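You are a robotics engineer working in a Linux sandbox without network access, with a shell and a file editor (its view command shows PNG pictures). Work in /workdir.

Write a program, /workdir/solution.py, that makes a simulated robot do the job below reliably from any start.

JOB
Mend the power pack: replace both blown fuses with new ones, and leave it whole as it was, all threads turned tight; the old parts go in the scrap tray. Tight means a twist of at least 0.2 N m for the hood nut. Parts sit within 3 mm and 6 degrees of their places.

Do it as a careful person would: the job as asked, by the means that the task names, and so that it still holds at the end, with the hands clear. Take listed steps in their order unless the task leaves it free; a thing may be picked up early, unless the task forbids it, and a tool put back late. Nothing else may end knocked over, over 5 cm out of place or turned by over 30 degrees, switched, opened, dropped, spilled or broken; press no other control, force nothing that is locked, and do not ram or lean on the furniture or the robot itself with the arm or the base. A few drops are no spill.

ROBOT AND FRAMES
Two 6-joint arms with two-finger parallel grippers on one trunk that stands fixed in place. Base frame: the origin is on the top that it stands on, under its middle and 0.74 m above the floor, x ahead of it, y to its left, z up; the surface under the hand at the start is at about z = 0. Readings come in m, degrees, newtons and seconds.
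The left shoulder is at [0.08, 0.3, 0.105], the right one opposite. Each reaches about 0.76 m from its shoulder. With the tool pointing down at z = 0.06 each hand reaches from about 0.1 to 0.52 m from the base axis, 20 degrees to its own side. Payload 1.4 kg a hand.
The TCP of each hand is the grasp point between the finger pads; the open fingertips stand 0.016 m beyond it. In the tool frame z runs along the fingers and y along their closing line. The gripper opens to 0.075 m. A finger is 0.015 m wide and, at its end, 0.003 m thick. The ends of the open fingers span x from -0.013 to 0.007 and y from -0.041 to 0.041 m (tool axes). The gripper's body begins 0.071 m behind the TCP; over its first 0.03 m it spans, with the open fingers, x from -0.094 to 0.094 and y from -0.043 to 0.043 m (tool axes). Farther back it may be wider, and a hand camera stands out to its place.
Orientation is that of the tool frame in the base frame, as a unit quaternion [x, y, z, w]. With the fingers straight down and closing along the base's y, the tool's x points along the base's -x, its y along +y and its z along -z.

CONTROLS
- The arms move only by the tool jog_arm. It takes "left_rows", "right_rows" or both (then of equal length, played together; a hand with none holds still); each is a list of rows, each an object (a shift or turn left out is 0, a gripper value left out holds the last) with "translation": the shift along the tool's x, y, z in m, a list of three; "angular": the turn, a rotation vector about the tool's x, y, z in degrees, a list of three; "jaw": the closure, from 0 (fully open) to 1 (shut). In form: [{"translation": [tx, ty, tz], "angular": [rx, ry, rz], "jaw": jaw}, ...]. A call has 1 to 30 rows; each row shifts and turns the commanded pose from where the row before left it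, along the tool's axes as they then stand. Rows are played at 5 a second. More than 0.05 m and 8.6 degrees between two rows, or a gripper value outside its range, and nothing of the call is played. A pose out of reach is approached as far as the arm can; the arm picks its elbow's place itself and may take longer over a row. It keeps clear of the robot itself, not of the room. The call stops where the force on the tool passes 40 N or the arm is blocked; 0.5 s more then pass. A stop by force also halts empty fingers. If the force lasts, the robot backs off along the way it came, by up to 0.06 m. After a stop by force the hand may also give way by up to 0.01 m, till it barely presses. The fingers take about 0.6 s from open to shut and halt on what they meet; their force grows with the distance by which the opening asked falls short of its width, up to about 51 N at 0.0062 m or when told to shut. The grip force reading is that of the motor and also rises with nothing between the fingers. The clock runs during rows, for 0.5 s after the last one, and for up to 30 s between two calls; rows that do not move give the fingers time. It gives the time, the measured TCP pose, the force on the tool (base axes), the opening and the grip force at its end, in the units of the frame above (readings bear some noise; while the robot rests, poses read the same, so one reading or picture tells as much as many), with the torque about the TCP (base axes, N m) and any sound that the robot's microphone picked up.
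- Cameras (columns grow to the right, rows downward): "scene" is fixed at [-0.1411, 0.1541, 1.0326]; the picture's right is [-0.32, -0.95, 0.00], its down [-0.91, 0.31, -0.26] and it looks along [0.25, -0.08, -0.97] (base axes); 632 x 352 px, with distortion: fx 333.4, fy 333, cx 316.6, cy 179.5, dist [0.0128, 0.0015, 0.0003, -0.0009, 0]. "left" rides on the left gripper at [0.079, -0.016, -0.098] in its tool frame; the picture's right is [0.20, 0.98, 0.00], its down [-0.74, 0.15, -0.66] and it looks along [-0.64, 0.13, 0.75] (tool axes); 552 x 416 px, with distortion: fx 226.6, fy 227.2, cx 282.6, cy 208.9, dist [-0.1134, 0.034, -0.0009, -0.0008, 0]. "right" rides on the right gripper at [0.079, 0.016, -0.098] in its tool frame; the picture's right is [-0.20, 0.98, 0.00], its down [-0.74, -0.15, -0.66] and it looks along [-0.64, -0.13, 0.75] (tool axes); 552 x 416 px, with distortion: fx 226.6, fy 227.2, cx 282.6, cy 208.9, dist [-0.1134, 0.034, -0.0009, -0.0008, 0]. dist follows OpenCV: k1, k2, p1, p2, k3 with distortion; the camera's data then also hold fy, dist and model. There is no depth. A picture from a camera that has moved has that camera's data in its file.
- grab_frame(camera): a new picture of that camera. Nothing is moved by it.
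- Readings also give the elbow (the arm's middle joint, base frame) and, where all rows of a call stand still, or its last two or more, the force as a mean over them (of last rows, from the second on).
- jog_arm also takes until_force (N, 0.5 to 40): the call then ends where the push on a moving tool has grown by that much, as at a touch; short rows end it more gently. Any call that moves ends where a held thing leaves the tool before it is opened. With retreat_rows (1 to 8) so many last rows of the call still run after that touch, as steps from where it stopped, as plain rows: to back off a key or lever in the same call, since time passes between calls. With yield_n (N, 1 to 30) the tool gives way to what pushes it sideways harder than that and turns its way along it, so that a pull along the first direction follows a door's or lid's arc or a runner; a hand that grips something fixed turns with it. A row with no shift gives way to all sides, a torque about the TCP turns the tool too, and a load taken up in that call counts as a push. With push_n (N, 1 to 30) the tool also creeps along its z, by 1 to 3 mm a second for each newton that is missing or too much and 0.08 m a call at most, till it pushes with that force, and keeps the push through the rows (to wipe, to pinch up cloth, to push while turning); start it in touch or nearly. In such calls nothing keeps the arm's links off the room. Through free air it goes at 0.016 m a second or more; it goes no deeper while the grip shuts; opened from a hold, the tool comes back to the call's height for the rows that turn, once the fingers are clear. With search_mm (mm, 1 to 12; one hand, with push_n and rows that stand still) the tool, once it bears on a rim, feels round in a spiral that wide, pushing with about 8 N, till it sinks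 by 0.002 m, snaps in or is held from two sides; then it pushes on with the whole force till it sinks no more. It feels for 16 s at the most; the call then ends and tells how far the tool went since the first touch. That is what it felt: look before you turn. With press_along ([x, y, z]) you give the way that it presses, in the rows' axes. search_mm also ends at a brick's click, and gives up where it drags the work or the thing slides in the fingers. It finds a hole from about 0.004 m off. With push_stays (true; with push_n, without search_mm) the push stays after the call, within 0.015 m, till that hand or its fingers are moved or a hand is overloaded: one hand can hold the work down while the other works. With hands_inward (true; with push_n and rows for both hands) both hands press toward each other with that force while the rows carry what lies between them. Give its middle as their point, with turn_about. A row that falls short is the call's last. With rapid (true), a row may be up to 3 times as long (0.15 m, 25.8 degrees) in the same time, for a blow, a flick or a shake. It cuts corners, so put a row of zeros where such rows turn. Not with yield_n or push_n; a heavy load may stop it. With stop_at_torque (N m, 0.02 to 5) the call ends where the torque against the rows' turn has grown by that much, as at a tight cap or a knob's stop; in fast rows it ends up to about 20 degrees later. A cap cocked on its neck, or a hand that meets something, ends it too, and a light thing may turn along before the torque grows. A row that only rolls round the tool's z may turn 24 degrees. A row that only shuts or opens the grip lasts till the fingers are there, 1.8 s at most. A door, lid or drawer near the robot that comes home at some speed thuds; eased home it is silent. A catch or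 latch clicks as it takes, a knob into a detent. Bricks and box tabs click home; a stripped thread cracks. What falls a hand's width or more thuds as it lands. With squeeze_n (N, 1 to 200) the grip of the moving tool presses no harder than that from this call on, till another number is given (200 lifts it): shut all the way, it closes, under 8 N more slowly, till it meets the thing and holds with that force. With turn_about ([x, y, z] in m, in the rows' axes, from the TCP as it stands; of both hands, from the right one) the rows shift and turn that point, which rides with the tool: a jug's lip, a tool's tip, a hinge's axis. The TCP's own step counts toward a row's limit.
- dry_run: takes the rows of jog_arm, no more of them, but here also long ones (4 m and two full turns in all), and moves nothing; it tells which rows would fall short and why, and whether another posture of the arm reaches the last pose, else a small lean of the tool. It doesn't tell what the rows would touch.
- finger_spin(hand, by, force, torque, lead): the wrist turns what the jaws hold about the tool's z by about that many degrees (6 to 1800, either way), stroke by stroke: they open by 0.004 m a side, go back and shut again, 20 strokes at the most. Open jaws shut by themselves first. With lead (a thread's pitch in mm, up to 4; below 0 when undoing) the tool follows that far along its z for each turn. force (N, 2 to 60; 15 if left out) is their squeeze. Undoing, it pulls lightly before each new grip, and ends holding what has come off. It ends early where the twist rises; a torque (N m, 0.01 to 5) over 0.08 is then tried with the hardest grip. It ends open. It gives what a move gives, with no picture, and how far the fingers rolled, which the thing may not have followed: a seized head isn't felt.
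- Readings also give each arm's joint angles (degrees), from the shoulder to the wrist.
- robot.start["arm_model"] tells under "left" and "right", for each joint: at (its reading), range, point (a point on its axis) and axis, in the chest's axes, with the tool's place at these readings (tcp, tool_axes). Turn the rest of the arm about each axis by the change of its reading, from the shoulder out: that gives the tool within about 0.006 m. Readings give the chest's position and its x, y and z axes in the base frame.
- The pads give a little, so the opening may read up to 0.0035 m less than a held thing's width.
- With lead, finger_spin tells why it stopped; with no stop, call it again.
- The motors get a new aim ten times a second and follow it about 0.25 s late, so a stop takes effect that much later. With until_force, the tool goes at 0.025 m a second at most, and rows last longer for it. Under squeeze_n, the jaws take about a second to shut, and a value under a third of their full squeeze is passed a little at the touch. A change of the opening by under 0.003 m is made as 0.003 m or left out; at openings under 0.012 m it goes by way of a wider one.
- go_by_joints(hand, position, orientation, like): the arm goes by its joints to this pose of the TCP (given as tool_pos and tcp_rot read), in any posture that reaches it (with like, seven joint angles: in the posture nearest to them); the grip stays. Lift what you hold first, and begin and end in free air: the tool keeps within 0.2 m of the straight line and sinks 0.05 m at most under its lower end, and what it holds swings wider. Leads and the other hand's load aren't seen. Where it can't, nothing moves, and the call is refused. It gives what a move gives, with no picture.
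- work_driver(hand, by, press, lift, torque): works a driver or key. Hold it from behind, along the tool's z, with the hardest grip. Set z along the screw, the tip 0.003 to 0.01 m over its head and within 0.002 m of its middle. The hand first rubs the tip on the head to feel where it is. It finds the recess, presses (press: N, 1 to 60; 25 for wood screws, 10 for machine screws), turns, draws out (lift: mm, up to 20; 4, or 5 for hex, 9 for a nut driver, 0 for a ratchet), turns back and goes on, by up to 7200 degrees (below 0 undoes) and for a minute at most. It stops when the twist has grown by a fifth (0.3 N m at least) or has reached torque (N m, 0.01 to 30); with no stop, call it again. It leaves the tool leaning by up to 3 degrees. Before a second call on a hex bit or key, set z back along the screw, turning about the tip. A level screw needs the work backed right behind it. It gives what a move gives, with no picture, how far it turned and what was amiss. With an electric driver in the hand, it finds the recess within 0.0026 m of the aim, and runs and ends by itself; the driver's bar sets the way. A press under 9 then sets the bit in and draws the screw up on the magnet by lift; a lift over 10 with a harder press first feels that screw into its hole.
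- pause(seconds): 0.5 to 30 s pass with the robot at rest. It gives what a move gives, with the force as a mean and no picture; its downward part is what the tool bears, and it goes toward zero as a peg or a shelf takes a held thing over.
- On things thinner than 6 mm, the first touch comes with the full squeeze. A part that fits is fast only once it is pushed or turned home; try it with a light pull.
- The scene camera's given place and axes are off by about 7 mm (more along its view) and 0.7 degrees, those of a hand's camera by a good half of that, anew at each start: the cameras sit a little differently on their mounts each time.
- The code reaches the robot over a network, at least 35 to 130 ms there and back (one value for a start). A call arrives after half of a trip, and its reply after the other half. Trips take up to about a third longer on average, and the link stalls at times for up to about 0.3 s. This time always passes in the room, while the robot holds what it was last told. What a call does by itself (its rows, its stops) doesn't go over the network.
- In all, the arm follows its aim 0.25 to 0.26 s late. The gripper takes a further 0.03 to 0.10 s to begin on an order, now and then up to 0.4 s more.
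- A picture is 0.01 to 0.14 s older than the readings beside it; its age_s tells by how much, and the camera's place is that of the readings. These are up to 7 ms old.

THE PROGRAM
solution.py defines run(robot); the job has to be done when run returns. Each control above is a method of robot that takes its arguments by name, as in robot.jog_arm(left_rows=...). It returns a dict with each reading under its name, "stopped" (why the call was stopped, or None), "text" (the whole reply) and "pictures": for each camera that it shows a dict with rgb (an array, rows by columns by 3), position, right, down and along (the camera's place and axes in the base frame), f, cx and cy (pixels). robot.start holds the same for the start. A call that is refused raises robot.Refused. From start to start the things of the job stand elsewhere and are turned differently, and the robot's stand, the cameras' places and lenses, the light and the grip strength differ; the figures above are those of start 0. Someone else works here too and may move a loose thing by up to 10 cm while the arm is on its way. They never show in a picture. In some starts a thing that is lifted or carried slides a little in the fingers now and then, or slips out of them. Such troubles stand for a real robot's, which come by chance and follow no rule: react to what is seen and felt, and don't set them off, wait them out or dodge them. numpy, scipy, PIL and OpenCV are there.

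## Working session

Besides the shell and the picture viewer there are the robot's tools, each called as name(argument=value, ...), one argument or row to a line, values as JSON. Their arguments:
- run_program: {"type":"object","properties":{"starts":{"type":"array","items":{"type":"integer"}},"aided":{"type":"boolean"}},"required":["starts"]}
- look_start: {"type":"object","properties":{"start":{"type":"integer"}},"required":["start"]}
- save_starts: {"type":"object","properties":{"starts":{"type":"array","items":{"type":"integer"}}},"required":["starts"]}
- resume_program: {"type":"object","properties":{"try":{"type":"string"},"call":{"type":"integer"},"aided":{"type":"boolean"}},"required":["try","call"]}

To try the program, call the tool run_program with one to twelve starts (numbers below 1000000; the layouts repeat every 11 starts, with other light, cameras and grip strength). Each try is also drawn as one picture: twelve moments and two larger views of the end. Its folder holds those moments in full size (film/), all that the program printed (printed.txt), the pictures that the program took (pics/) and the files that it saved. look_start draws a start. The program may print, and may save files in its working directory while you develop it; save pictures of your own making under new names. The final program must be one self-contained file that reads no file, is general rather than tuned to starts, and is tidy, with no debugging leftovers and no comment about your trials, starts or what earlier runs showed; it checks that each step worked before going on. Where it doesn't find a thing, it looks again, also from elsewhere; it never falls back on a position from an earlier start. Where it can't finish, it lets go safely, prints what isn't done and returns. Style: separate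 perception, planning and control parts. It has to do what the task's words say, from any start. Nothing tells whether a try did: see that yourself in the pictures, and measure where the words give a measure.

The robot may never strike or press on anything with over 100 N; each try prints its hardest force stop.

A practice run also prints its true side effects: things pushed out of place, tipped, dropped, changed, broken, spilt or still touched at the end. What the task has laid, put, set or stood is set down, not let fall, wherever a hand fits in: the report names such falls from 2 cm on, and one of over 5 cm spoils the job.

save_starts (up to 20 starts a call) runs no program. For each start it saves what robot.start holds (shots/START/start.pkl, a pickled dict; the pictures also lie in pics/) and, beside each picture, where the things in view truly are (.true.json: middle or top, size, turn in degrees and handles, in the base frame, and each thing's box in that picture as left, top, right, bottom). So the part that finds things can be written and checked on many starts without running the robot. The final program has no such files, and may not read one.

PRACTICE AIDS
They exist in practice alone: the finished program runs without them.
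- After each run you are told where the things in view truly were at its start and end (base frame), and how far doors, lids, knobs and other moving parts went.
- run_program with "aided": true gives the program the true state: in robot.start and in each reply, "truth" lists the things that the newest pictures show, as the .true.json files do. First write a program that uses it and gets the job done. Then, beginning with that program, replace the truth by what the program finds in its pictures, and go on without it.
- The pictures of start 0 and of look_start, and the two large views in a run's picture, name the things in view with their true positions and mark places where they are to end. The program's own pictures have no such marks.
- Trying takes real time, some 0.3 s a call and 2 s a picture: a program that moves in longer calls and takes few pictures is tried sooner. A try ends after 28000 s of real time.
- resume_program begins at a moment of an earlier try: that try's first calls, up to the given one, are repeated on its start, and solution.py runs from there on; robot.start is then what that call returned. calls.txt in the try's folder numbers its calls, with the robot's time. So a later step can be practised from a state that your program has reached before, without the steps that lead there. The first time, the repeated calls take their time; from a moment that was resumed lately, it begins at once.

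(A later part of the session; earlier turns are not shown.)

```bash
cd /workdir/src; sed -n 420,670p p2_perception.py
```

```text
    def border(x, y):
        return rectangle(*half + blur + 0.01)(x, y) & ~rectangle(*half + blur)(x, y)

    score, pose, _ = next(plan.match((2 * evidence(rgb) - 1) * seen, rectangle(*half), [border], 0.115, range(0, 180, 3)))
    return score / 2, shifted(pose, -height * Z)


def find_tray(view):
    """The certainty and the pose of the scrap tray."""
    score, guess = find_slab(view, redness, TRAY_HALF, TRAY_RIM * 0.7, view.eye, 0.22, blur=0.005)
    pose, share = fit_shape(view, "tray", guess, ON_THE_LEVEL, reaches=(12, 8, 5, 3, 2)) if score > 0.4 else (guess, 0.0)
    return score * (1 + share) / 2, pose


# ---- small things --------------------------------------------------------------------

ON_THE_LEVEL = (0.004, 0.004, 0, 0, 0, 10)  # how a thing is free to move in a fit
SURE = 0.42  # the certainty from which a sighting of a nut or a fuse counts


def greyness(rgb):
    return 1 - ramp(np.ptp(rgb, axis=-1) / (rgb.max(-1) + 25), 0.15, 0.3)


def spot_nuts(view, centre, radius):
    """Likely nuts at the centre's height, as (score, pose)."""
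    plan = Plan.around(centre, radius + NUT_RADIUS, 0.0015)
    rgb, seen = plan.lay_out(view)
    places = plan.match(brassiness(rgb) * seen, ring(0.005, NUT_RADIUS), [ring(0.018, 0.026)], 0.04)
    return [place[:2] for place in itertools.takewhile(lambda place: place[0] > 0.4, places)]


def spot_fuses(view, centre, radius, new):
    """Likely fuses at the centre's height, as (score, pose). A new one is paler than its ground, a blown one darker."""
    plan = Plan.around(centre, radius + FUSE_LENGTH / 2, 0.0015)
    rgb, seen = plan.lay_out(view)
    ground = cv2.medianBlur(rgb.astype(np.uint8), 31).astype(np.float32)
    stands_out = ramp(np.linalg.norm(hues(rgb) - hues(ground), axis=-1), 0.05, 0.17)
    if new:
        stands_out *= greyness(rgb)
        shade = ramp((rgb.min(-1) + 10) / (ground.min(-1) + 10), 1.1, 1.4)
    else:
        shade = ramp((ground.max(-1) + 10) / (rgb.max(-1) + 10), 1.0, 1.4)
    flanks = [rectangle(0.016, 0.002, 0, side * 0.0095) for side in (1, -1)]
    ends = [rectangle(0.003, 0.005, side * 0.027) for side in (1, -1)]
    evidence = np.where(seen, stands_out * (1 + 2 * shade) / 3, 0.2)
    places = plan.match(evidence, rectangle(0.019, 0.004), flanks + ends, 0.036, range(0, 180, 10))
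    return [place[:2] for place in itertools.takewhile(lambda place: place[0] > 0.3, places)]


def find_small(view, kind, centre, radius):
    """The nuts or fuses that lie at the centre's height, as (certainty, pose)."""
    spotted = spot_nuts(view, centre, radius) if kind == "nut" else spot_fuses(view, centre, radius, kind == "new fuse")
    fits = [(score, *(fit_shape if kind == "nut" or score < SURE else best_fit)(view, kind, pose, ON_THE_LEVEL)) for score, pose in spotted[:6]]
    return [(score * share, pose) for score, pose, share in fits]


def find_pack(views):
    """The closed pack, by a pair of nuts with the hood's slots between them."""
    nuts = [(score, pose[:3, 3], view) for view in views for score, pose in spot_nuts(view, np.append(view.eye[:2], STUD_TOP), 0.3)]
    span = np.linalg.norm(STUDS[1] - STUDS[0])
    pairs = [(a, b) for a, b in itertools.combinations(nuts, 2) if abs(np.linalg.norm(b[1] - a[1]) - span) < 0.025]
    pairs.sort(key=lambda pair: -pair[0][0] - pair[1][0] - (pair[0][2] is pair[1][2]))
    for (_, a, view), (_, b, _) in pairs[:12]:
        hood = find_hood(view, level((*(a + b)[:2] / 2, 0), np.degrees(np.arctan2(b[1] - a[1], b[0] - a[0]))))
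        if hood is not None:
            return levelled(hood)
    return None


def clips_seen(view, pack):
    """How much brass there is where the open pack has its fuse clips."""
    clips = [holder + side * 0.015 * X + lattice((-0.005, -0.008, 0), (0.005, 0.008, 0), 0.001) for holder in HOLDERS for side in (1, -1)]
    return sample(brassiness(view.rgb), view.project(apply(pack, np.vstack(clips))), 0).mean()


def shows_new_fuse(view, pose):
    """Whether the white body of a new fuse is at this pose."""
    body, ground = (view.project(apply(pose, lattice((-0.007, y - 0.001, z), (0.007, y + 0.001, z), 0.001)))
                    for y, z in ((0, 0), (0.02, DECK - pose[2, 3])))
    return np.median(sample(view.rgb.min(2), body, 0)) > 1.5 * np.median(sample(view.rgb.min(2), ground, 255))


# ---- what is where -------------------------------------------------------------------


@dataclass(eq=False)
class Thing:
    kind: str  # "nut", "hood", "blown fuse" or "new fuse"
    pose: np.ndarray = field(default_factory=frame)
    place: str = None  # "pack" (mounted), "hand" or the surface that it lies on; None while that isn't known
    seat: np.ndarray = field(default_factory=frame)  # where it is mounted, in the pack's frame


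@dataclass
class World:
    """What is known of the table. The fixtures are poses, or None while they haven't been seen."""
    pack: np.ndarray = None
    tray: np.ndarray = None
    rest: np.ndarray = None
    leaflet: np.ndarray = None  # at the middle of its front foot, with y toward its back
    table: TableMap = None
    things: list = field(default_factory=list)

    def all(self, kind):
        return [thing for thing in self.things if thing.kind == kind]

    @property
    def hood(self):
        return self.all("hood")[0]

    def obstacles(self, without=(), floor=0.0):
        """All that a hand working on a surface at this height has to keep off."""
        found = [block(frame((0.06, y, 0)), (0.04, 0.104), -0.01, 0.008) for y in (0.3, -0.3)]  # the arms' foot plates
        if self.pack is not None:
            found += [block(self.pack, PACK_HALF, 0, DECK), box(self.pack, (-0.064, 0.018, 0), (0.08, 0.052, 0.084))]
            found += [block(self.pack @ frame(stud), (0.004, 0.004), -0.06, 0) for stud in STUDS]
            found += [block(self.pack @ frame(holder), (0.022, 0.008), -0.02, 0.002) for holder in HOLDERS]
        if self.tray is not None:
            for axis, side in itertools.product((0, 1), (1, -1)):
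                wall = TRAY_HALF.copy()
                wall[axis] = 0.003
                found.append(block(self.tray @ frame(np.eye(3)[axis] * side * (TRAY_HALF[axis] - 0.003)), wall, 0, TRAY_RIM))
        if self.rest is not None:
            found += [block(self.rest @ frame(cradle), (0.003, 0.01), 0, REST_TOP) for cradle in CRADLES]
            if floor < REST_BASE / 2:
                found.append(block(self.rest, REST_HALF, 0, REST_BASE))
        if self.leaflet is not None:
            board, half = self.leaflet @ frame(rotation=turn(-LEAFLET_LEAN * X)), LEAFLET_WIDTH / 2 + 0.012
            found.append(box(board, (-half, -0.008, 0), (half, 0.2, LEAFLET_LENGTH)))
        return found + [part for thing in self.things if thing.place and thing not in without for part in boxes_of(thing)]

    def screens(self, height=0.0):
        """The corners of all that is tall enough to hide things lying at this height."""
        ball = unit(lattice((-1, -1, -1), (1, 1, 1), 1))
        rods = [np.vstack([start + radius * ball, end + radius * ball]) for start, end, radius in TRUNK]
        small = self.all("nut") + self.all("new fuse") + self.all("blown fuse")
        return rods + [corners for corners in map(corners_of, self.obstacles(small)) if corners[:, 2].max() > height + 0.03]

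    def surfaces(self):
        """Where a loose thing can lie, as {name: (pose, half size)}, the highest first."""
        hood = self.hood
        tops = {"hood": (hood.pose if hood.place in ("pack", "table") else None, HOOD_TOP, PACK_HALF),
                "board": (self.pack if hood.place != "pack" else None, DECK, BOARD_HALF - 0.003),
                "rest": (self.rest, REST_BASE, REST_HALF), "tray": (self.tray, TRAY_FLOOR, TRAY_HALF),
                "table": (np.eye(4), 0.0, np.array([0.6, 0.7]))}
        return {name: (shifted(pose, height * Z), half) for name, (pose, height, half) in tops.items() if pose is not None}

    def locate(self, view, kind, near, radius):
        """The nuts or fuses that a view shows within this radius of a pose, as (certainty, pose, surface)."""
        surfaces = {name: (shifted(top, HEIGHT_AT_REST[kind] * Z), half) for name, (top, half) in self.surfaces().items()}

        def surface_hit(point):
            return next((name for name, (top, half) in surfaces.items()
                         if (np.abs(apply(inverse(top), view.at_height(point, top[2, 3]))[:2]) < half).all()), None)

        found = []
        for name, (top, half) in surfaces.items():
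            size = np.linalg.norm(half)
            if apart(top, near) < radius + size:
                centre, reach = (top, size) if size < radius else (levelled(near, top[2, 3]), radius)
                seen = find_small(view.behind(self.screens(top[2, 3] - HEIGHT_AT_REST[kind])), kind, centre[:3, 3], reach)
                found += [(certainty, pose, name) for certainty, pose in seen
                          if surface_hit(pose[:3, 3]) == name and apart(pose, near) < radius]
        return found

    def sees(self, thing, views, radius=None):
        """Notes where these views show a loose thing, if they do: anywhere, or within a radius of where it was."""
        if thing.kind == "hood":
            return self.sees_loose_hood(views[0])
        others = [other.pose for other in self.all(thing.kind) if other is not thing and other.place]
        found = []
        for view in views:
            for certainty, pose, surface in self.locate(view, thing.kind, thing.pose if radius else view.pose, radius or 0.28):
                expected = thing.place is not None and apart(pose, thing.pose) < 0.006
                if certainty + 0.15 * expected > SURE and all(apart(frame(view.at_height(pose[:3, 3], other[2, 3])), other) > 0.014 for other in others):
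                    found.append((certainty + 0.3 * expected, pose, surface))
        if not found:
            return False
        _, pose, thing.place = max(found, key=lambda entry: entry[0])
        thing.pose = level(pose[:3, 3], yaw_of(thing.pose)) if thing.kind == "nut" else aligned(pose, thing.pose)
        for stud in STUDS if thing.kind == "nut" else ():
            if thing.place in ("hood", "board") and apart(pose, self.pack @ frame(stud)) < 0.01:
                thing.pose, thing.place = levelled(self.pack @ frame(stud), NUT_FREE), "pack"
        return True

    def hides(self, view, thing):
        """Whether something tall stands between the camera and where a thing is thought to be."""
        view = view.behind(self.screens(thing.pose[2, 3] - HEIGHT_AT_REST[thing.kind]))
        return thing.kind != "hood" and view.sees(view.project(corners_of(boxes_of(thing)[0]))).mean() < 0.7

    def sees_loose_hood(self, view):
        """Notes whether the hood lies on the table, has fallen back into its seat or is askew on top of something."""
        hood, on_table = self.hood, HEIGHT_AT_REST["hood"]
        heights = (hood.pose[2, 3],) if hood.place else (on_table, on_table / 2, 0.0)
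        sought = (find_hood(view, levelled(hood.pose, height), *reach) for reach in ((0.03, 8), (0.16, 46)) for height in heights)
        pose = next((pose for pose in sought if pose is not None), None)
        if pose is None:
            return False
        if tilt_of(pose) < 5 and pose[2, 3] < on_table + 0.01:
            hood.pose, hood.place = levelled(pose, on_table), "table"
        elif tilt_of(pose) < 3 and apart(pose, self.pack) < 0.012 and abs(pose[2, 3]) < 0.007:
            self.mount(hood, hood.seat)
        else:
            hood.pose, hood.place = pose, "askew"
        return True

    def sees_tray(self, views):
        """Notes where these views show the tray, if they do. What lies in it has moved with it."""
        certainty, tray = max((find_tray(view.behind(self.screens())) for view in views), key=lambda found: found[0])
        if certainty < 0.5:
            return False
        if self.tray is not None:
            tray = aligned(tray, self.tray)
            self.move_things(("tray",), tray @ inverse(self.tray))
        self.tray = tray
        return True

    def sight_pack(self, view, far=False):
        """The pack's pose in this view, by its hood or its board, or None. It is sought near where it was, or farther off."""
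        view = view.behind([corners_of(boxes_of(thing)[0]) for thing in self.things if thing.place == "hand"])
        if self.hood.place == "pack":
            pose = find_hood(view, self.pack, *((0.14, 46) if far else (0.02, 4)))
        else:
            _, guess = find_slab(view, boardness, BOARD_HALF, DECK, self.pack[:3, 3], 0.12) if far else (None, self.pack)
            pose = find_board(view, aligned(guess, self.pack))
        if pose is not None:
            self.move_things(("pack", "board"), levelled(pose) @ inverse(self.pack))
            self.pack = levelled(pose)
        return pose

    def move_things(self, places, motion):
        for thing in self.things:
            if thing.place in places:
                thing.pose = motion @ thing.pose

    def mount(self, thing, seat):
        thing.seat, thing.pose, thing.place = seat, self.pack @ seat, "pack"

    def turn_pack_round(self):
        """The pack's front is where its back was taken to be."""
        self.pack = self.pack @ HALF_TURN
        for thing in self.things:
            thing.seat = HALF_TURN @ thing.seat

    def free_seats(self, seats, but):
        """Those of these places on the pack that no other thing is mounted in."""
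        taken = [thing.pose for thing in self.things if thing.place == "pack" and thing not in (but, self.hood)]
        return [seat for seat in seats if all(apart(self.pack @ seat, pose) > 0.02 for pose in taken)]
```

```bash
cd /workdir/src; cat p3_planning.py
```

```text
# ======================================================================================
# Planning: which grasp to take, where to set things down and which way to go
# ======================================================================================

TRAVEL_HEIGHTS = (0.11, 0.15, 0.177)
JOINT_SLACK = 4.0
ROOM = 0.02  # the distance that a way should keep from everything


def hand_points(opening, held=None, grasp=None):
    """Points over the hand and over the underside of what it holds, in the tool frame."""
    outlines = [finger_outline(z, opening) for z in (FINGERTIP, 0.006, -0.004, -0.014, -0.025, -0.035, -0.05)]
    finger = np.vstack([np.vstack([outline, (outline + np.roll(outline, 1, 0)) / 2]) for outline in outlines])
    half = opening / 2 + 0.02
    parts = [finger, finger * [1, -1, 1],
             lattice((-0.094, -half, -0.055), (0.007, half, -0.055), 0.013),  # the fingers' slides
             lattice((-0.094, -0.043, -0.071), (0.007, 0.043, -0.071), 0.015),  # the body
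             lattice((0.07, -0.03, -0.122), (0.097, 0.03, -0.095), 0.03),  # the camera
             lattice((-0.07, -0.025, -0.22), (-0.018, 0.025, -0.1), 0.052)]  # the wrist
    if held is not None:
        to_box, half = boxes_of(held)[0]
        parts.append(apply(grasp @ inverse(held.pose) @ inverse(to_box), lattice(-half, half * [1, 1, -1], 0.012)))
    return np.vstack(parts)


WRIST_MOTOR = lattice((0.04, -0.025, -0.025), (0.1, 0.025, 0.025), 0.06)
UPPER_ARM_RADIUS, TRUNK_MARGIN = 0.048, 0.006


def rooms_at(kinematics, poses, points, obstacles):
    """For each tool pose, the hand's distance from each obstacle and from each part of the robot itself."""
    def hand(joints):
        shoulders, elbows, wrists, tools = zip(*map(kinematics.skeleton, joints))
        cloud = np.array([np.vstack([apply(tool, points), apply(wrist, WRIST_MOTOR)]) for tool, wrist in zip(tools, wrists)])
        return cloud, np.array(shoulders)[:, None], np.array(elbows)[:, None]

    true = np.array([kinematics.joints(pose) for pose in poses])
    cloud = hand(true)[0]
    rooms = [*distances_to(cloud, obstacles), *(distance_to_rod(cloud, *rod) - TRUNK_MARGIN for rod in TRUNK)]
    # The robot guards itself by its readings. Those are known exactly, so a third of the room will do.
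    cloud, shoulders, elbows = hand(true - kinematics.offsets)
    rooms += [3 * distance_to_rod(cloud, *rod) for rod in (*TRUNK, (shoulders, elbows, UPPER_ARM_RADIUS))]
    return np.min(rooms, axis=2).T


def within_reach(kinematics, pose):
    """The pose with the fingers leant outward by as little as the joints need, or None."""
    across = heading(kinematics.bearing(pose) - 90)
    leant = (turned(pose, lean * across) for lean in range(0, 41, 4))
    return next((candidate for candidate in leant if kinematics.slack(candidate) >= JOINT_SLACK), None)


def joint_line(kinematics, first, last, step=0.03):
    """Poses from just after one set of joint angles up to another, along which all joints move evenly."""
    count = 1 + int(np.abs(last - first).max() / 10)
    while True:
        poses = [kinematics.forward(q) for q in np.linspace(first, last, count + 1)]
        longest = max(max(np.linalg.norm(b[:3, 3] - a[:3, 3]) / step, np.linalg.norm(turn_between(a, b)) / 7.7)
                      for a, b in zip(poses, poses[1:]))
        if longest <= 1:
            return poses[1:]
        count = int(count * longest) + 1


class WayFinder:
    """Finds ways for a hand that keep `room` from each obstacle, or as much as it has at the start or the goal."""

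    JOINT_WEIGHTS = np.array([2, 2, 2, 1, 1, 0.7])
    chance = np.random.default_rng(0)

    def __init__(self, kinematics, start, goal, points, obstacles, room):
        self.kinematics, self.start, self.goal = kinematics, start, goal
        self.rooms = functools.partial(rooms_at, kinematics, points=points, obstacles=obstacles)
        self.needed = np.minimum(room, self.rooms([start, goal]).min(0) - 0.001)
        self.step = 0.01 + room

    def ways(self):
        """The plain ways first, then detours."""
        yield from (way for way in self.plain_ways() if self.free_part(way) == len(way))
        while way := self.detour():
            yield way

    def line(self, first, last):
        return joint_line(self.kinematics, first, last, self.step)

    def free_part(self, poses):
        """How many of these poses have room before the first that hasn't."""
        for first in range(0, len(poses), 8):
            tight = (self.rooms(poses[first:first + 8]) < self.needed).any(1)
            if tight.any():
                return first + tight.argmax()
        return len(poses)

    def plain_ways(self):
        """Ways up, across and down."""
        kinematics, start, goal = self.kinematics, self.start, self.goal
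        lowest = min(start[2, 3], goal[2, 3])
        for height in [lowest] + [height for height in TRAVEL_HEIGHTS if height > lowest + 0.005]:
            first, last = (pose if pose[2, 3] >= height else within_reach(kinematics, shifted(pose, (height - pose[2, 3]) * Z))
                           for pose in (start, goal))
            if first is not None and last is not None:
                yield ((straight_line(start, first, self.step) if first is not start else [])
                       + self.line(kinematics.joints(first), kinematics.joints(last))
                       + (straight_line(last, goal, self.step) if last is not goal else []))

    def random_posture(self):
        kinematics, ends = self.kinematics, (self.start, self.goal)
        bearings = sorted(map(kinematics.bearing, ends))
        radius = max(0.26, *(apart(end, frame(kinematics.base)) for end in ends))
        height = min(TRAVEL_HEIGHTS[0], *(end[2, 3] for end in ends))
        while True:
            place = self.chance.uniform((0.13, bearings[0] - 15, height), (radius, bearings[1] + 15, 0.19))
            pose = within_reach(kinematics, pointing_down(kinematics.polar(*place), place[1] + self.chance.uniform(-110, 110)))
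            if pose is not None:
                return kinematics.joints(pose)

    def grow(self, tree, target):
        """Extends a tree, a list of chains of postures from its root, toward a posture as far as there is room."""
        tips = np.array([chain[-1] for chain in tree])
        chain = tree[np.linalg.norm((tips - target) * self.JOINT_WEIGHTS, axis=1).argmin()]
        poses = self.line(chain[-1], target)
        postures = np.linspace(chain[-1], target, len(poses) + 1)[1:1 + self.free_part(poses)]
        tree += [chain + [posture] for posture in postures[::-2]]
        return chain + list(postures[-1:])

    def detour(self):
        """Grows a tree from either end till the two meet, then cuts the corners. None if they don't meet."""
        trees = [[[self.kinematics.joints(end)]] for end in (self.start, self.goal)]
        for leading in [0, 1] * 60:
            chains = {leading: self.grow(trees[leading], self.random_posture())}
            chains[1 - leading] = self.grow(trees[1 - leading], chains[leading][-1])
            if np.allclose(chains[0][-1], chains[1][-1]):
                corners, way = chains[0] + chains[1][-2::-1], []
                while len(corners) > 1:
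                    lines = ((index, self.line(corners[0], corners[index])) for index in range(len(corners) - 1, 0, -1))
                    index, line = next((index, line) for index, line in lines if index == 1 or self.free_part(line) == len(line))
                    corners, way = corners[index:], way + line
                return way
        return None


def backed_off(kinematics, tool, distance):
    """The pose this far back along the fingers."""
    return within_reach(kinematics, tool @ frame(-distance * Z))


def room_to_work(kinematics, tool, points, obstacles):
    """The room that the hand has at a pose and on the last of its way there; -1 if it is out of reach."""
    approach = [tool] + [backed_off(kinematics, tool, distance) for distance in (0.025, 0.05)]
    if kinematics.slack(tool) < JOINT_SLACK + 2 or any(pose is None for pose in approach):
        return -1.0
    return rooms_at(kinematics, approach, points, obstacles).min()


HOOD_LEAN = 12  # without it the wrist couldn't lift the hood clear of the studs
HOOD_GRIP_HEIGHT = HANDLE_TOP - 0.005


@dataclass(frozen=True)
class Grasp:
    """How the hand stands to a thing: turned about the vertical, leant about the jaws' line and rolled across it."""
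    width: float  # of the thing between the pads
    gap: float  # beside each open finger
    yaw: float
    lean: float = 0.0
    roll: float = 0.0

    @property
    def opening(self):
        return self.width + 2 * self.gap

    @property
    def standoff(self):
        """How much higher than planned the hand stops when its lower fingertip meets the surface."""
        return (self.opening / 2 + 0.0025) * np.sin(np.radians(abs(self.roll)))

    def tool(self, thing):
        """The tool's pose for this grasp of the thing where it is."""
        rotation = turn((yaw_of(thing.pose) + self.yaw) * Z) @ turn(self.roll * X) @ turn(-self.lean * Y) @ FINGERS_DOWN
        if thing.kind == "hood":
            return frame(apply(thing.pose, HOOD_GRIP_HEIGHT * Z), rotation) @ frame(0.004 * X)
        between_pads = np.array([-0.002 + 0.007 * np.sin(np.radians(self.lean)), 0, FINGERTIP - HEIGHT_AT_REST[thing.kind]])
        return frame(thing.pose[:3, 3] - rotation @ between_pads, rotation)

    def hold(self, thing, tool):
        """The thing's pose in the tool frame once the fingers have shut on it; its x or y points to the hand's camera."""
        seen = inverse(tool) @ thing.pose
        pitch = np.degrees(np.arctan2(-seen[0, 2], -seen[2, 2]))
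        spin = 0 if thing.kind == "nut" else 90 * round(self.yaw / 90) % (360 if thing.kind == "hood" else 180)
        flip = 180 * (thing.kind == "hood")
        return frame(seen[:3, 3] * [1, 0, 1], turn(pitch * Y) @ turn(180 * X) @ turn((flip - spin) * Z))

    def is_square(self, kind):
        """Whether the thing can be mounted straight from this grasp."""
        if kind == "hood":
            return self.lean == HOOD_LEAN and self.yaw == 0
        return self.lean == 0 and (kind == "nut" or self.yaw % 180 == 0 and abs(self.roll) <= 10)


HOOD_GRASP = Grasp(HANDLE_WIDTH, 0.012, 0, HOOD_LEAN)


def grasp_choices(kind):
    leans, rolls = (0, 10, -10, 20, -20, 30, -30, 40), (0, 10, -10, 20, -20)
    if kind == "hood":
        return [replace(HOOD_GRASP, yaw=yaw, lean=lean * HOOD_LEAN) for yaw in (0, 180) for lean in (-1, 0, 1, 2)]
    if kind == "nut":
        return [Grasp(2 * NUT_RADIUS, 0.008, yaw, lean) for yaw in range(0, 360, 20) for lean in leans]
    across = [Grasp(2 * FUSE_RADIUS, gap, flip + askew, lean, roll) for flip in (0, 180) for lean in leans for roll in rolls
              for gap, askew in ((0.007, 0), (0.004, 0), (0.008, 18), (0.008, -18))]
    return across + [Grasp(FUSE_LENGTH, 0.005, yaw, lean) for yaw in (90, 270) for lean in leans]


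def is_screened(thing, tool, obstacles):
    """Whether an obstacle hides a thing from the camera of a hand that comes down to this pose."""
    sight = np.linspace(thing.pose[:3, 3], apply(tool, CAMERA - 0.03 * Z), 16)
    return distance_to(sight[2:], obstacles).min() < 0.004


def plan_grasps(world, thing, arms):
    """The possible (kinematics, grasp) pairs for a loose thing, the best first."""
    obstacles = world.obstacles(without=[thing], floor=thing.pose[2, 3] - HEIGHT_AT_REST[thing.kind])
    choices = grasp_choices(thing.kind)
    hands = {opening: hand_points(opening) for opening in {grasp.opening for grasp in choices}}
    ranked = []
    for kinematics, grasp in itertools.product(arms, choices):
        tool = grasp.tool(thing)
        room = room_to_work(kinematics, tool, hands[grasp.opening], obstacles)
        if room > 0:
            q = kinematics.joints(tool)
            askew = 0 if thing.kind == "nut" else abs((grasp.yaw + 45) % 90 - 45)
            cost = (60 * max(0.0, 1 - room / 0.012) + 20 * (not grasp.is_square(thing.kind))
                    + 40 * (thing.kind != "hood" and is_screened(thing, tool, obstacles))
                    + 5e3 * max(0.0, 0.007 - grasp.gap) + 0.3 * abs(grasp.lean) + 0.7 * abs(grasp.roll) + 0.6 * askew
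                    + 0.05 * abs(q[5]) + 2 * max(0.0, q[2] - 146) + 80 * max(0.0, apart(tool, frame(kinematics.base)) - 0.28))
            ranked.append((cost, kinematics, grasp))
    return [entry[1:] for entry in sorted(ranked, key=lambda entry: entry[0])]


def facing(kinematics, pose):
    """The pose, or the same turned half round, whichever has its x toward the arm's foot."""
    return aligned(pose, level((0, 0, 0), kinematics.bearing(pose) + 180))


def plan_set_downs(world, kinematics, thing, hold, opening, places):
    """Tool poses that put the held thing at one of these (cost, pose) places, the best first."""
    points, obstacles = hand_points(opening), world.obstacles(without=[thing])
    ranked = []
    for cost, place in places:
        tool = place @ inverse(hold)
        tool = shifted(tool, -min(0.0, apply(tool, points)[:, 2].min() - place[2, 3] + HEIGHT_AT_REST[thing.kind]) * Z)
        room = room_to_work(kinematics, tool, points, obstacles)
        if room > 0:
            ranked.append((cost + 60 * max(0.0, 1 - room / ROOM) + 0.1 * abs(kinematics.joints(tool)[5]), tool))
    return [tool for _, tool in sorted(ranked, key=lambda entry: entry[0])]


def table_places(world, thing, giver, taker):
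    """Bare places on the table where one arm can put a thing and another, or the same, can take it squarely, as (cost, pose)."""
    to_box, half = boxes_of(thing)[0]
    underside = apply(inverse(thing.pose) @ inverse(to_box), lattice(-half, half * [1, 1, -1], 0.02))
    spots = lattice((-0.1, -0.6, HEIGHT_AT_REST[thing.kind]), (0.4, 0.6, HEIGHT_AT_REST[thing.kind]), 0.02)
    radii = np.array([np.linalg.norm((spots - kinematics.base)[:, :2], axis=1) for kinematics in {giver, taker}])
    costs = 2000 * ((radii - 0.21) ** 2).sum(0) + 50 * np.linalg.norm((spots - thing.pose[:3, 3])[:, :2], axis=1)
    near = (radii.max(0) < 0.4) & (radii.min(0) > 0.14)
    obstacles, places = world.obstacles(without=[thing]), []
    for yaw in range(0, 360, 30):
        footprints = spots[near, None] + apply(level((0, 0, 0), yaw), underside)
        clear = np.minimum(world.table.bare_around(footprints), distance_to(footprints, obstacles)).min(1)
        crowding = 100 * np.maximum(1 - clear / 0.08, 0) ** 2
        places += [(cost, level(spot, yaw)) for cost, spot in zip((costs[near] + crowding)[clear > 0.012], spots[near][clear > 0.012])]
    square = [grasp for grasp in grasp_choices(thing.kind) if grasp.is_square(thing.kind) and not grasp.roll]
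    good = ((cost, pose) for cost, pose in sorted(places, key=lambda place: place[0])
            if any(taker.slack(grasp.tool(Thing(thing.kind, pose))) > 2 * JOINT_SLACK for grasp in square))
    return list(itertools.islice(good, 240))


def tray_places(world, thing):
    """Places in the tray for a blown fuse, as (cost, pose)."""
    obstacles = world.obstacles(without=[thing])
    poses = [world.tray @ level((x, 0, TRAY_FLOOR + FUSE_RADIUS), yaw) for x in (-0.022, 0, 0.022) for yaw in range(0, 360, 30)]
    clearances = [distance_to(apply(pose, FUSE_SHAPE[0]), obstacles).min() for pose in poses]
    off_centre = [10 * (apart(pose, world.tray) < 0.01) for pose in poses]
    return [(cost + 40 * max(0.0, 1 - clear / ROOM), pose) for cost, clear, pose in zip(off_centre, clearances, poses) if clear > 0.004]


def yaw_over_stud(kinematics, pack, stud):
    """A yaw of the hand askew to the pack, at which its camera sees the hood's slots past the fingers."""
    bearing = kinematics.bearing(stud)
    return bearing + wrapped(yaw_of(pack) + 45 - bearing, 90)


def stroke_range(kinematics, nut):
    """The lowest and the highest yaw to which the hand can turn about a nut at this point."""
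    middle = kinematics.bearing(frame(nut))

    def fits(yaw):
        return kinematics.slack(pointing_down(nut + 0.015 * Z, yaw)) > JOINT_SLACK

    return [middle + side * next(by for by in range(0, 121, 5) if by == 120 or not fits(middle + side * (by + 10))) for side in (-1, 1)]


# ---- where to look from --------------------------------------------------------------

LOOKOUT_HEIGHT = 0.16
HOME = (-15, 0.2, 0)  # the bearing toward the other arm, the radius and the hand's spin
TOUR = [HOME, (30, 0.21, 0), (105, 0.18, -65), (70, 0.21, 0), (70, 0.21, 90)]


def station(kinematics, bearing, radius, spin):
    sign = kinematics.sign
    return within_reach(kinematics, pointing_down(kinematics.polar(radius, -sign * bearing, LOOKOUT_HEIGHT), -sign * (bearing + spin)))


def pack_lookouts(kinematics, pack):
    """Poses over the nearer half of the pack that differ as much as they can."""
    stud = min((apply(pack, stud) for stud in STUDS), key=lambda point: np.linalg.norm(point - kinematics.base))
    for share, spin in ((0.5, 65), (1, 0), (0.5, -65)):
        at = levelled(shifted(pack, share * (stud - pack[:3, 3])), LOOKOUT_HEIGHT)
        yield within_reach(kinematics, pointing_down(at[:3, 3], kinematics.bearing(at) - kinematics.sign * spin))


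def lookouts(arms, near):
    """(kinematics, pose) pairs from which to search the table, beginning near a pose."""
    rings = [(bearing, 0.19) for bearing in range(-60, 136, 32)] + [(bearing, 0.29) for bearing in range(36, 111, 24)]
    pairs = [(kinematics, station(kinematics, bearing, radius, spin))
             for kinematics in arms for bearing, radius in rings for spin in (0, -75, 75)]
    pairs = [(kinematics, pose) for kinematics, pose in pairs if pose is not None]
    chosen = []
    while pairs:  # a pose like one that was used already comes later
        costs = [apart(pose, near) + 0.1 * sum(apart(pose, used) < 0.03 for _, used in chosen)
                 + 0.05 * (bool(chosen) and kinematics is not chosen[-1][0]) for kinematics, pose in pairs]
        chosen.append(pairs.pop(int(np.argmin(costs))))
        yield chosen[-1]
```

```bash
cd /workdir/src; cat p4_control.py
```

```text
# ======================================================================================
# Control: one arm, moved in true poses
# ======================================================================================

FULL_OPENING = 0.075
MOST_ROWS = 30


class Trouble(Exception):
    """A step has not worked out."""


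class Arm:
    """`read` is the tool's pose as the motors tell it, and `aim` the pose that they are told to hold."""

    def __init__(self, robot, side):
        self.robot, self.side = robot, side
        self.kinematics = Kinematics(side)
        self.held = self.hold = None  # the thing in the fingers and its pose in the tool frame
        self.is_square = False  # whether it can be mounted from this hold
        self.is_shut = False
        self.sounds = []
        self.take(robot.start)
        self.aim = self.read
        picture = robot.start["pictures"][side]
        self.mount = calibrate_mount(picture, self.opening, inverse(self.read) @ stated_camera_pose(picture))
        self.tint = camera_tint(picture, self.opening, self.mount)

    @property
    def pose(self):
        return self.kinematics.true_pose(self.read)

    def take(self, reply):
        self.read = frame(reply[f"{self.side}_tool_pos"], Rotation.from_quat(reply[f"{self.side}_tcp_rot"]).as_matrix())
        self.opening = reply[f"{self.side}_grip_width"]
        self.sounds.append(str(reply.get("heard", "")))
        if self.held is not None:
            self.held.pose = self.pose @ self.hold

    def look(self):
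        view = View(self.robot.grab_frame(camera=self.side)["pictures"][self.side], self.pose @ self.mount, self.tint)
        view.block(apply(self.pose, corners) for corners in hand_parts(self.opening))
        return view

    def rows(self, aims):
        steps = (inverse(last) @ aim for last, aim in zip([self.aim] + aims, aims))
        return [{"translation": step[:3, 3].tolist(), "angular": turn_between(np.eye(4), step).tolist()} for step in steps]

    def play(self, aims, opening=None, **options):
        """Sends the motors through these aims. Returns whether that went to its end."""
        for first in range(0, len(aims), MOST_ROWS):
            part = aims[first:first + MOST_ROWS]
            rows = self.rows(part)
            if opening is not None:
                rows[0]["jaw"], self.is_shut = 1 - opening / FULL_OPENING, opening == 0
            reply = self.robot.jog_arm(**{f"{self.side}_rows": rows}, **options)
            self.take(reply)
            self.aim = self.read if reply["stopped"] else part[-1]
            if self.held is not None and "left the tool" in str(reply["stopped"]):
                lost = self.held
                lost.place = self.held = None
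                raise Trouble(f"the {lost.kind} slipped out of the fingers")
            if reply["stopped"]:
                return False
        return True

    def relax(self):
        """With nothing pressing on the tool, the aim can be no farther from it than the joints' friction allows."""
        shift = np.clip(self.aim[:3, 3] - self.read[:3, 3], -0.0015, 0.0015)
        self.aim = turned(shifted(self.read, shift), np.clip(turn_between(self.read, self.aim), -0.3, 0.3))

    def press(self, goal, step=0.004, turn_step=7.0, **options):
        """Aims along a straight line, whatever is in the way. Returns whether nothing stopped the move."""
        if goal is None:
            raise Trouble(f"the {self.side} hand doesn't reach that far")
        return self.play(straight_line(self.aim, self.kinematics.read_pose(goal), step, turn_step), **options)

    def move(self, goal, step=0.015, **options):
        """Goes along a straight line through free air."""
        if not self.press(goal, step, **options):
            raise Trouble(f"the {self.side} hand met something")
        self.relax()

    def settle(self, goal, tolerance=0.0007):
        """Corrects the aim till the tool has come to the goal."""
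        wanted = self.kinematics.read_pose(goal)
        for _ in range(5):
            self.relax()
            shift, rotation = wanted[:3, 3] - self.read[:3, 3], turn_between(self.read, wanted)
            if np.abs(shift * [1, 1, 0.6]).max() < tolerance and np.abs(rotation).max() < 0.5:
                break
            self.play(straight_line(self.aim, turned(shifted(self.aim, 0.8 * shift), 0.7 * rotation), 0.015))
        self.relax()

    def reach(self, goal, tolerance=0.0007):
        """Goes a short way, slowly and exactly."""
        self.move(goal, step=0.008)
        self.settle(goal, tolerance)

    def follows(self, way):
        """How many of these poses the robot can follow without meeting itself."""
        picked = range(len(way) - 1, -1, -(len(way) // MOST_ROWS + 1))[::-1]
        rows = self.rows([self.kinematics.read_pose(way[index]) for index in picked])
        short = re.search(r"fall short\D*(\d+)", self.robot.dry_run(**{f"{self.side}_rows": rows})["text"])
        return len(way) if short is None else picked[int(short.group(1)) - 1]

    def go(self, goal, world, opening=None, then=()):
        """Travels to the goal clear of all that is known, if there is a way and it can go on from there through `then`."""
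        points = hand_points(max(self.opening, opening or 0), self.held, self.hold)
        obstacles = [TABLE] + world.obstacles(without=[self.held])
        for room in (ROOM, ROOM / 2, ROOM / 5):
            for way in itertools.islice(WayFinder(self.kinematics, self.pose, goal, points, obstacles, room).ways(), 5):
                followed = self.follows(way + list(then))
                if followed == len(way) + len(then):
                    if not self.play([self.kinematics.read_pose(pose) for pose in way], opening):
                        raise Trouble(f"the {self.side} hand was stopped on its way")
                    self.relax()
                    return True
                if followed >= len(way):
                    return False
        return False

    def leave_start(self):
        """Swings out to the side before drawing back, since something tall may stand right under the hand."""
        kinematics = self.kinematics
        joints, bearing = kinematics.joints(self.pose), min(-kinematics.sign * kinematics.bearing(self.pose), HOME[0])
        self.release(0.02)
        self.play(joint_line(kinematics, joints, np.array([bearing, *joints[1:]])))
        self.move(station(kinematics, bearing, *HOME[1:]), step=0.02)

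    def back_off(self, distance):
        goal = backed_off(self.kinematics, self.pose, distance)
        if goal is not None:
            self.move(goal, step=0.01)

    def touch(self, goal, beyond=0.007):
        """Comes down on what is expected at the goal and stays there lightly. Returns how far above it that is."""
        for _ in range(3):
            pressed = self.press(shifted(goal, -beyond * Z), until_force=6)
            if pressed or self.pose[2, 3] < goal[2, 3] + 0.002:
                break
        above = self.pose[2, 3] - goal[2, 3]
        self.stop_pressing()
        return above

    def stop_pressing(self):
        if self.aim is not self.read:
            self.play(straight_line(self.aim, self.read, 0.01))

    def grip(self, squeeze=200):
        """Shuts the fingers and returns how wide the thing between them reads."""
        self.play([self.aim], opening=0.0, squeeze_n=squeeze)
        self.relax()
        return self.opening

    def carry(self, thing, hold, square=True):
        self.held, self.hold, self.is_square = thing, hold, square
        thing.place, thing.pose = "hand", self.pose @ hold

    def release(self, opening, place=None):
        """Opens the fingers; what they held is then at this place."""
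        if self.held is not None:
            self.held.place, self.held = place, None
        self.play([self.aim], opening=opening)
        self.relax()

    def heard(self, sound):
        """Whether there was such a sound since this was last asked."""
        sounds, self.sounds = self.sounds, []
        return any(sound in text for text in sounds)

    def twist(self):
        """How far the tool lags behind its aim about the vertical, which grows with the torque."""
        return turn_between(self.read, self.aim)[2]


def check_width(arm, width, what):
    """The pads give a little, so a thing reads somewhat thinner than it is."""
    if not width - 0.004 < arm.opening < width + 0.0015:
        raise Trouble(f"the fingers didn't shut on the {what}")


class NutWork:
    """Turns a nut on its stud, stroke by stroke. The nut's pose follows the thread."""

    OPENING, SQUEEZE, DEPTH = 0.04, 30, 0.012
    TIGHT_LAG = 2.9  # beyond the lag of free turning; the wrist gives about 7 degrees per N m

    def __init__(self, arm, nut, middle):
        self.arm, self.nut = arm, nut
        self.low, self.high = stroke_range(arm.kinematics, middle)
        self.axis, self.height = middle[:2].copy(), middle[2]
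        self.hold = frame(self.DEPTH * Z, turn(180 * X))

    @property
    def yaw(self):
        middle = (self.low + self.high) / 2
        return middle + wrapped(yaw_of(self.arm.pose) - 180 - middle)

    def tool(self, yaw, above=0.0):
        return level((*self.axis, self.height + above), yaw + 180) @ inverse(self.hold)

    def swing(self, to, above, **options):
        yaws = np.linspace(self.yaw, to, 2 + int(abs(to - self.yaw) / 18))[1:]
        return self.arm.play([self.arm.kinematics.read_pose(self.tool(yaw, above)) for yaw in yaws], rapid=True, **options)

    def stroke(self, to, above=0.0, **options):
        """Turns the gripped nut. Returns by how many turns, and whether that went to its end."""
        start = self.yaw
        done = self.swing(to, above, **options)
        turns = (self.yaw - start) / 360
        self.height = np.clip(self.height + turns * THREAD_PITCH, NUT_SEATED, NUT_FREE)
        self.nut.pose = level((*self.axis, self.height))
        return abs(turns), done

    def regrip(self, yaw, squeeze):
        self.arm.release(self.OPENING, "pack")
        self.hold = frame(self.DEPTH * Z, turn(180 * X))
        self.swing(yaw, 0.001)
        self.arm.settle(self.tool(yaw, 0.001), tolerance=0.0012)
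        self.arm.grip(squeeze)
        check_width(self.arm, 2 * NUT_RADIUS, "nut")

    def comes_up(self):
        """Pulls lightly at the gripped nut."""
        start = self.arm.pose
        self.arm.press(shifted(start, 0.011 * Z))
        if self.arm.pose[2, 3] - start[2, 3] > 0.0055:
            return True
        self.arm.press(start)
        return False

    def undo(self):
        """Ends with the nut in the fingers, just over the stud."""
        turned_by = 0.0
        while turned_by < 10:
            self.regrip(self.low, self.SQUEEZE)
            turned_by += self.stroke(self.high, 0.001)[0]
            if self.height > NUT_FREE - 0.001 and self.comes_up():
                return self.arm.carry(self.nut, self.hold)
        raise Trouble("the nut doesn't come off")

    def start_thread(self):
        """Sets the held nut over the stud's tip, feeling around for it if it doesn't drop on at once."""
        arm, yaw, stud = self.arm, self.yaw, self.axis
        self.hold = arm.hold
        rings = [(0, 0)] + [(0.0013, angle) for angle in range(0, 360, 60)] + [(0.0026, angle) for angle in range(0, 360, 30)]
        for radius, angle in rings:
            self.axis = stud + radius * heading(angle)[:2]
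            arm.settle(self.tool(yaw, 0.009), tolerance=0.0005)
            arm.press(self.tool(yaw, -0.005), step=0.003)
            if arm.pose[2, 3] < self.tool(yaw, 0.0025)[2, 3]:
                self.axis = (stud + self.axis) / 2
                arm.held, self.nut.place = None, "pack"
                return
            arm.move(self.tool(yaw, 0.009))
        raise Trouble("the nut doesn't go onto its stud")

    def tighten(self, free_lag):
        """Turns the nut on in small steps with the hardest grip. Returns whether that made it tight."""
        self.regrip(self.yaw + 30 * ((self.high - self.yaw) // 30), 200)
        start, most = self.yaw, 0.0
        for step in range(1, 17):
            self.arm.press(self.tool(start - 4 * step))
            most = max(most, -self.arm.twist() - free_lag)
            if most > self.TIGHT_LAG or step > 8 and most < 0.8:
                break
        return most > 0.75 * self.TIGHT_LAG

    def do_up(self):
        """Runs the gripped nut down and tightens it. Returns whether it got as far as its seat."""
        turned_by, lags = 0.0, []
        while turned_by < 9:
            turns, free = self.stroke(self.low, -0.003 if turned_by < 1.5 else -0.0005, stop_at_torque=0.15)
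            turned_by += turns
            lag = -self.arm.twist()
            if free and lag < 1.5 + min(lags, default=lag):
                lags.append(lag)
            elif self.tighten(np.median(lags or [0.6])):
                self.arm.release(self.OPENING)
                return self.height < NUT_SEATED + 1.5 * THREAD_PITCH
            self.regrip(self.high, self.SQUEEZE)
        raise Trouble("the nut doesn't get tight")


class ClipWork:
    """Takes a fuse out of its clips or puts one in. `along` counts toward the hand's camera."""

    OPENING, DIP, LEAN = 0.02, -0.0012, 9
    HOLD = frame((-0.002, 0, FINGERTIP - FUSE_RADIUS), turn(180 * X))

    def __init__(self, arm, seat):
        self.arm, self.seat = arm, facing(arm.kinematics, seat)

    @classmethod
    def suits(cls, hold):
        """Whether the fingers fit between the clips with the fuse held like this."""
        return abs(hold[0, 3] - cls.HOLD[0, 3]) < 0.0023

    def tool(self, along=0.0, up=0.0, lean=0.0):
        hold = self.HOLD if self.arm.held is None else self.arm.hold
        return self.seat @ frame((along, 0, up), turn(lean * Y)) @ inverse(hold)

    def rise(self):
        """How far the hand is above where it holds a seated fuse."""
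        return self.arm.pose[2, 3] - self.tool()[2, 3]

    def pull(self, fuse):
        arm = self.arm
        arm.move(self.tool(), step=0.005)
        arm.settle(self.tool(), tolerance=0.001)
        arm.grip()
        check_width(arm, 2 * FUSE_RADIUS, fuse.kind)
        hold = frame((inverse(arm.pose) @ self.seat)[:3, 3] * [1, 0, 1], turn(180 * X))
        for up in (0.028, 0.038, 0.048):
            arm.press(within_reach(arm.kinematics, self.tool(up=up)), step=0.005)
            if self.rise() > up - 0.008:
                check_width(arm, 2 * FUSE_RADIUS, fuse.kind)
                arm.relax()
                return arm.carry(fuse, hold)
        arm.press(self.tool())
        raise Trouble("the fuse doesn't come out")

    def ready(self, along=DIP):
        """The pose from which a held fuse goes in."""
        return self.tool(along, 0.014, self.LEAN)

    def find_end_stop(self):
        """Dips the near end onto its clip and slides it against the end stop. Returns the height at which it rides."""
        arm, along = self.arm, self.DIP
        for again in (False, True, True):
            if again:
                arm.move(self.ready((inverse(self.seat) @ arm.held.pose)[0, 3]), step=0.005)
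                arm.settle(self.ready(along))
            arm.press(self.tool(along, 0.003, self.LEAN), step=0.003)
            up = self.rise()
            arm.press(self.tool(along, up, self.LEAN))
            arm.press(self.tool(0.009, up - 0.001, self.LEAN), step=0.003)
            reached = (inverse(self.seat) @ arm.held.pose)[0, 3]
            if reached > 0.0052:  # it has passed over the stop
                along -= 0.002
            elif reached + self.rise() < 0.0075:  # it has caught in front of the clip
                along += 0.002
            else:
                break
        return up

    def push_in(self):
        """Lays the fuse on its clips against the end stop and presses it home."""
        arm = self.arm
        arm.press(self.tool(0.008, self.find_end_stop() - 0.005), step=0.003, turn_step=3)
        arm.heard("snap")
        for depth in (0.022, 0.032):
            arm.press(self.tool(0.004, -depth))
            arm.press(self.tool(0, -0.002), step=0.01)
            if arm.heard("snap") and self.rise() < 0.004 or self.rise() < 0.001:
                return
        arm.move(self.ready(), step=0.005)
        raise Trouble("the fuse doesn't go into its clips")
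```

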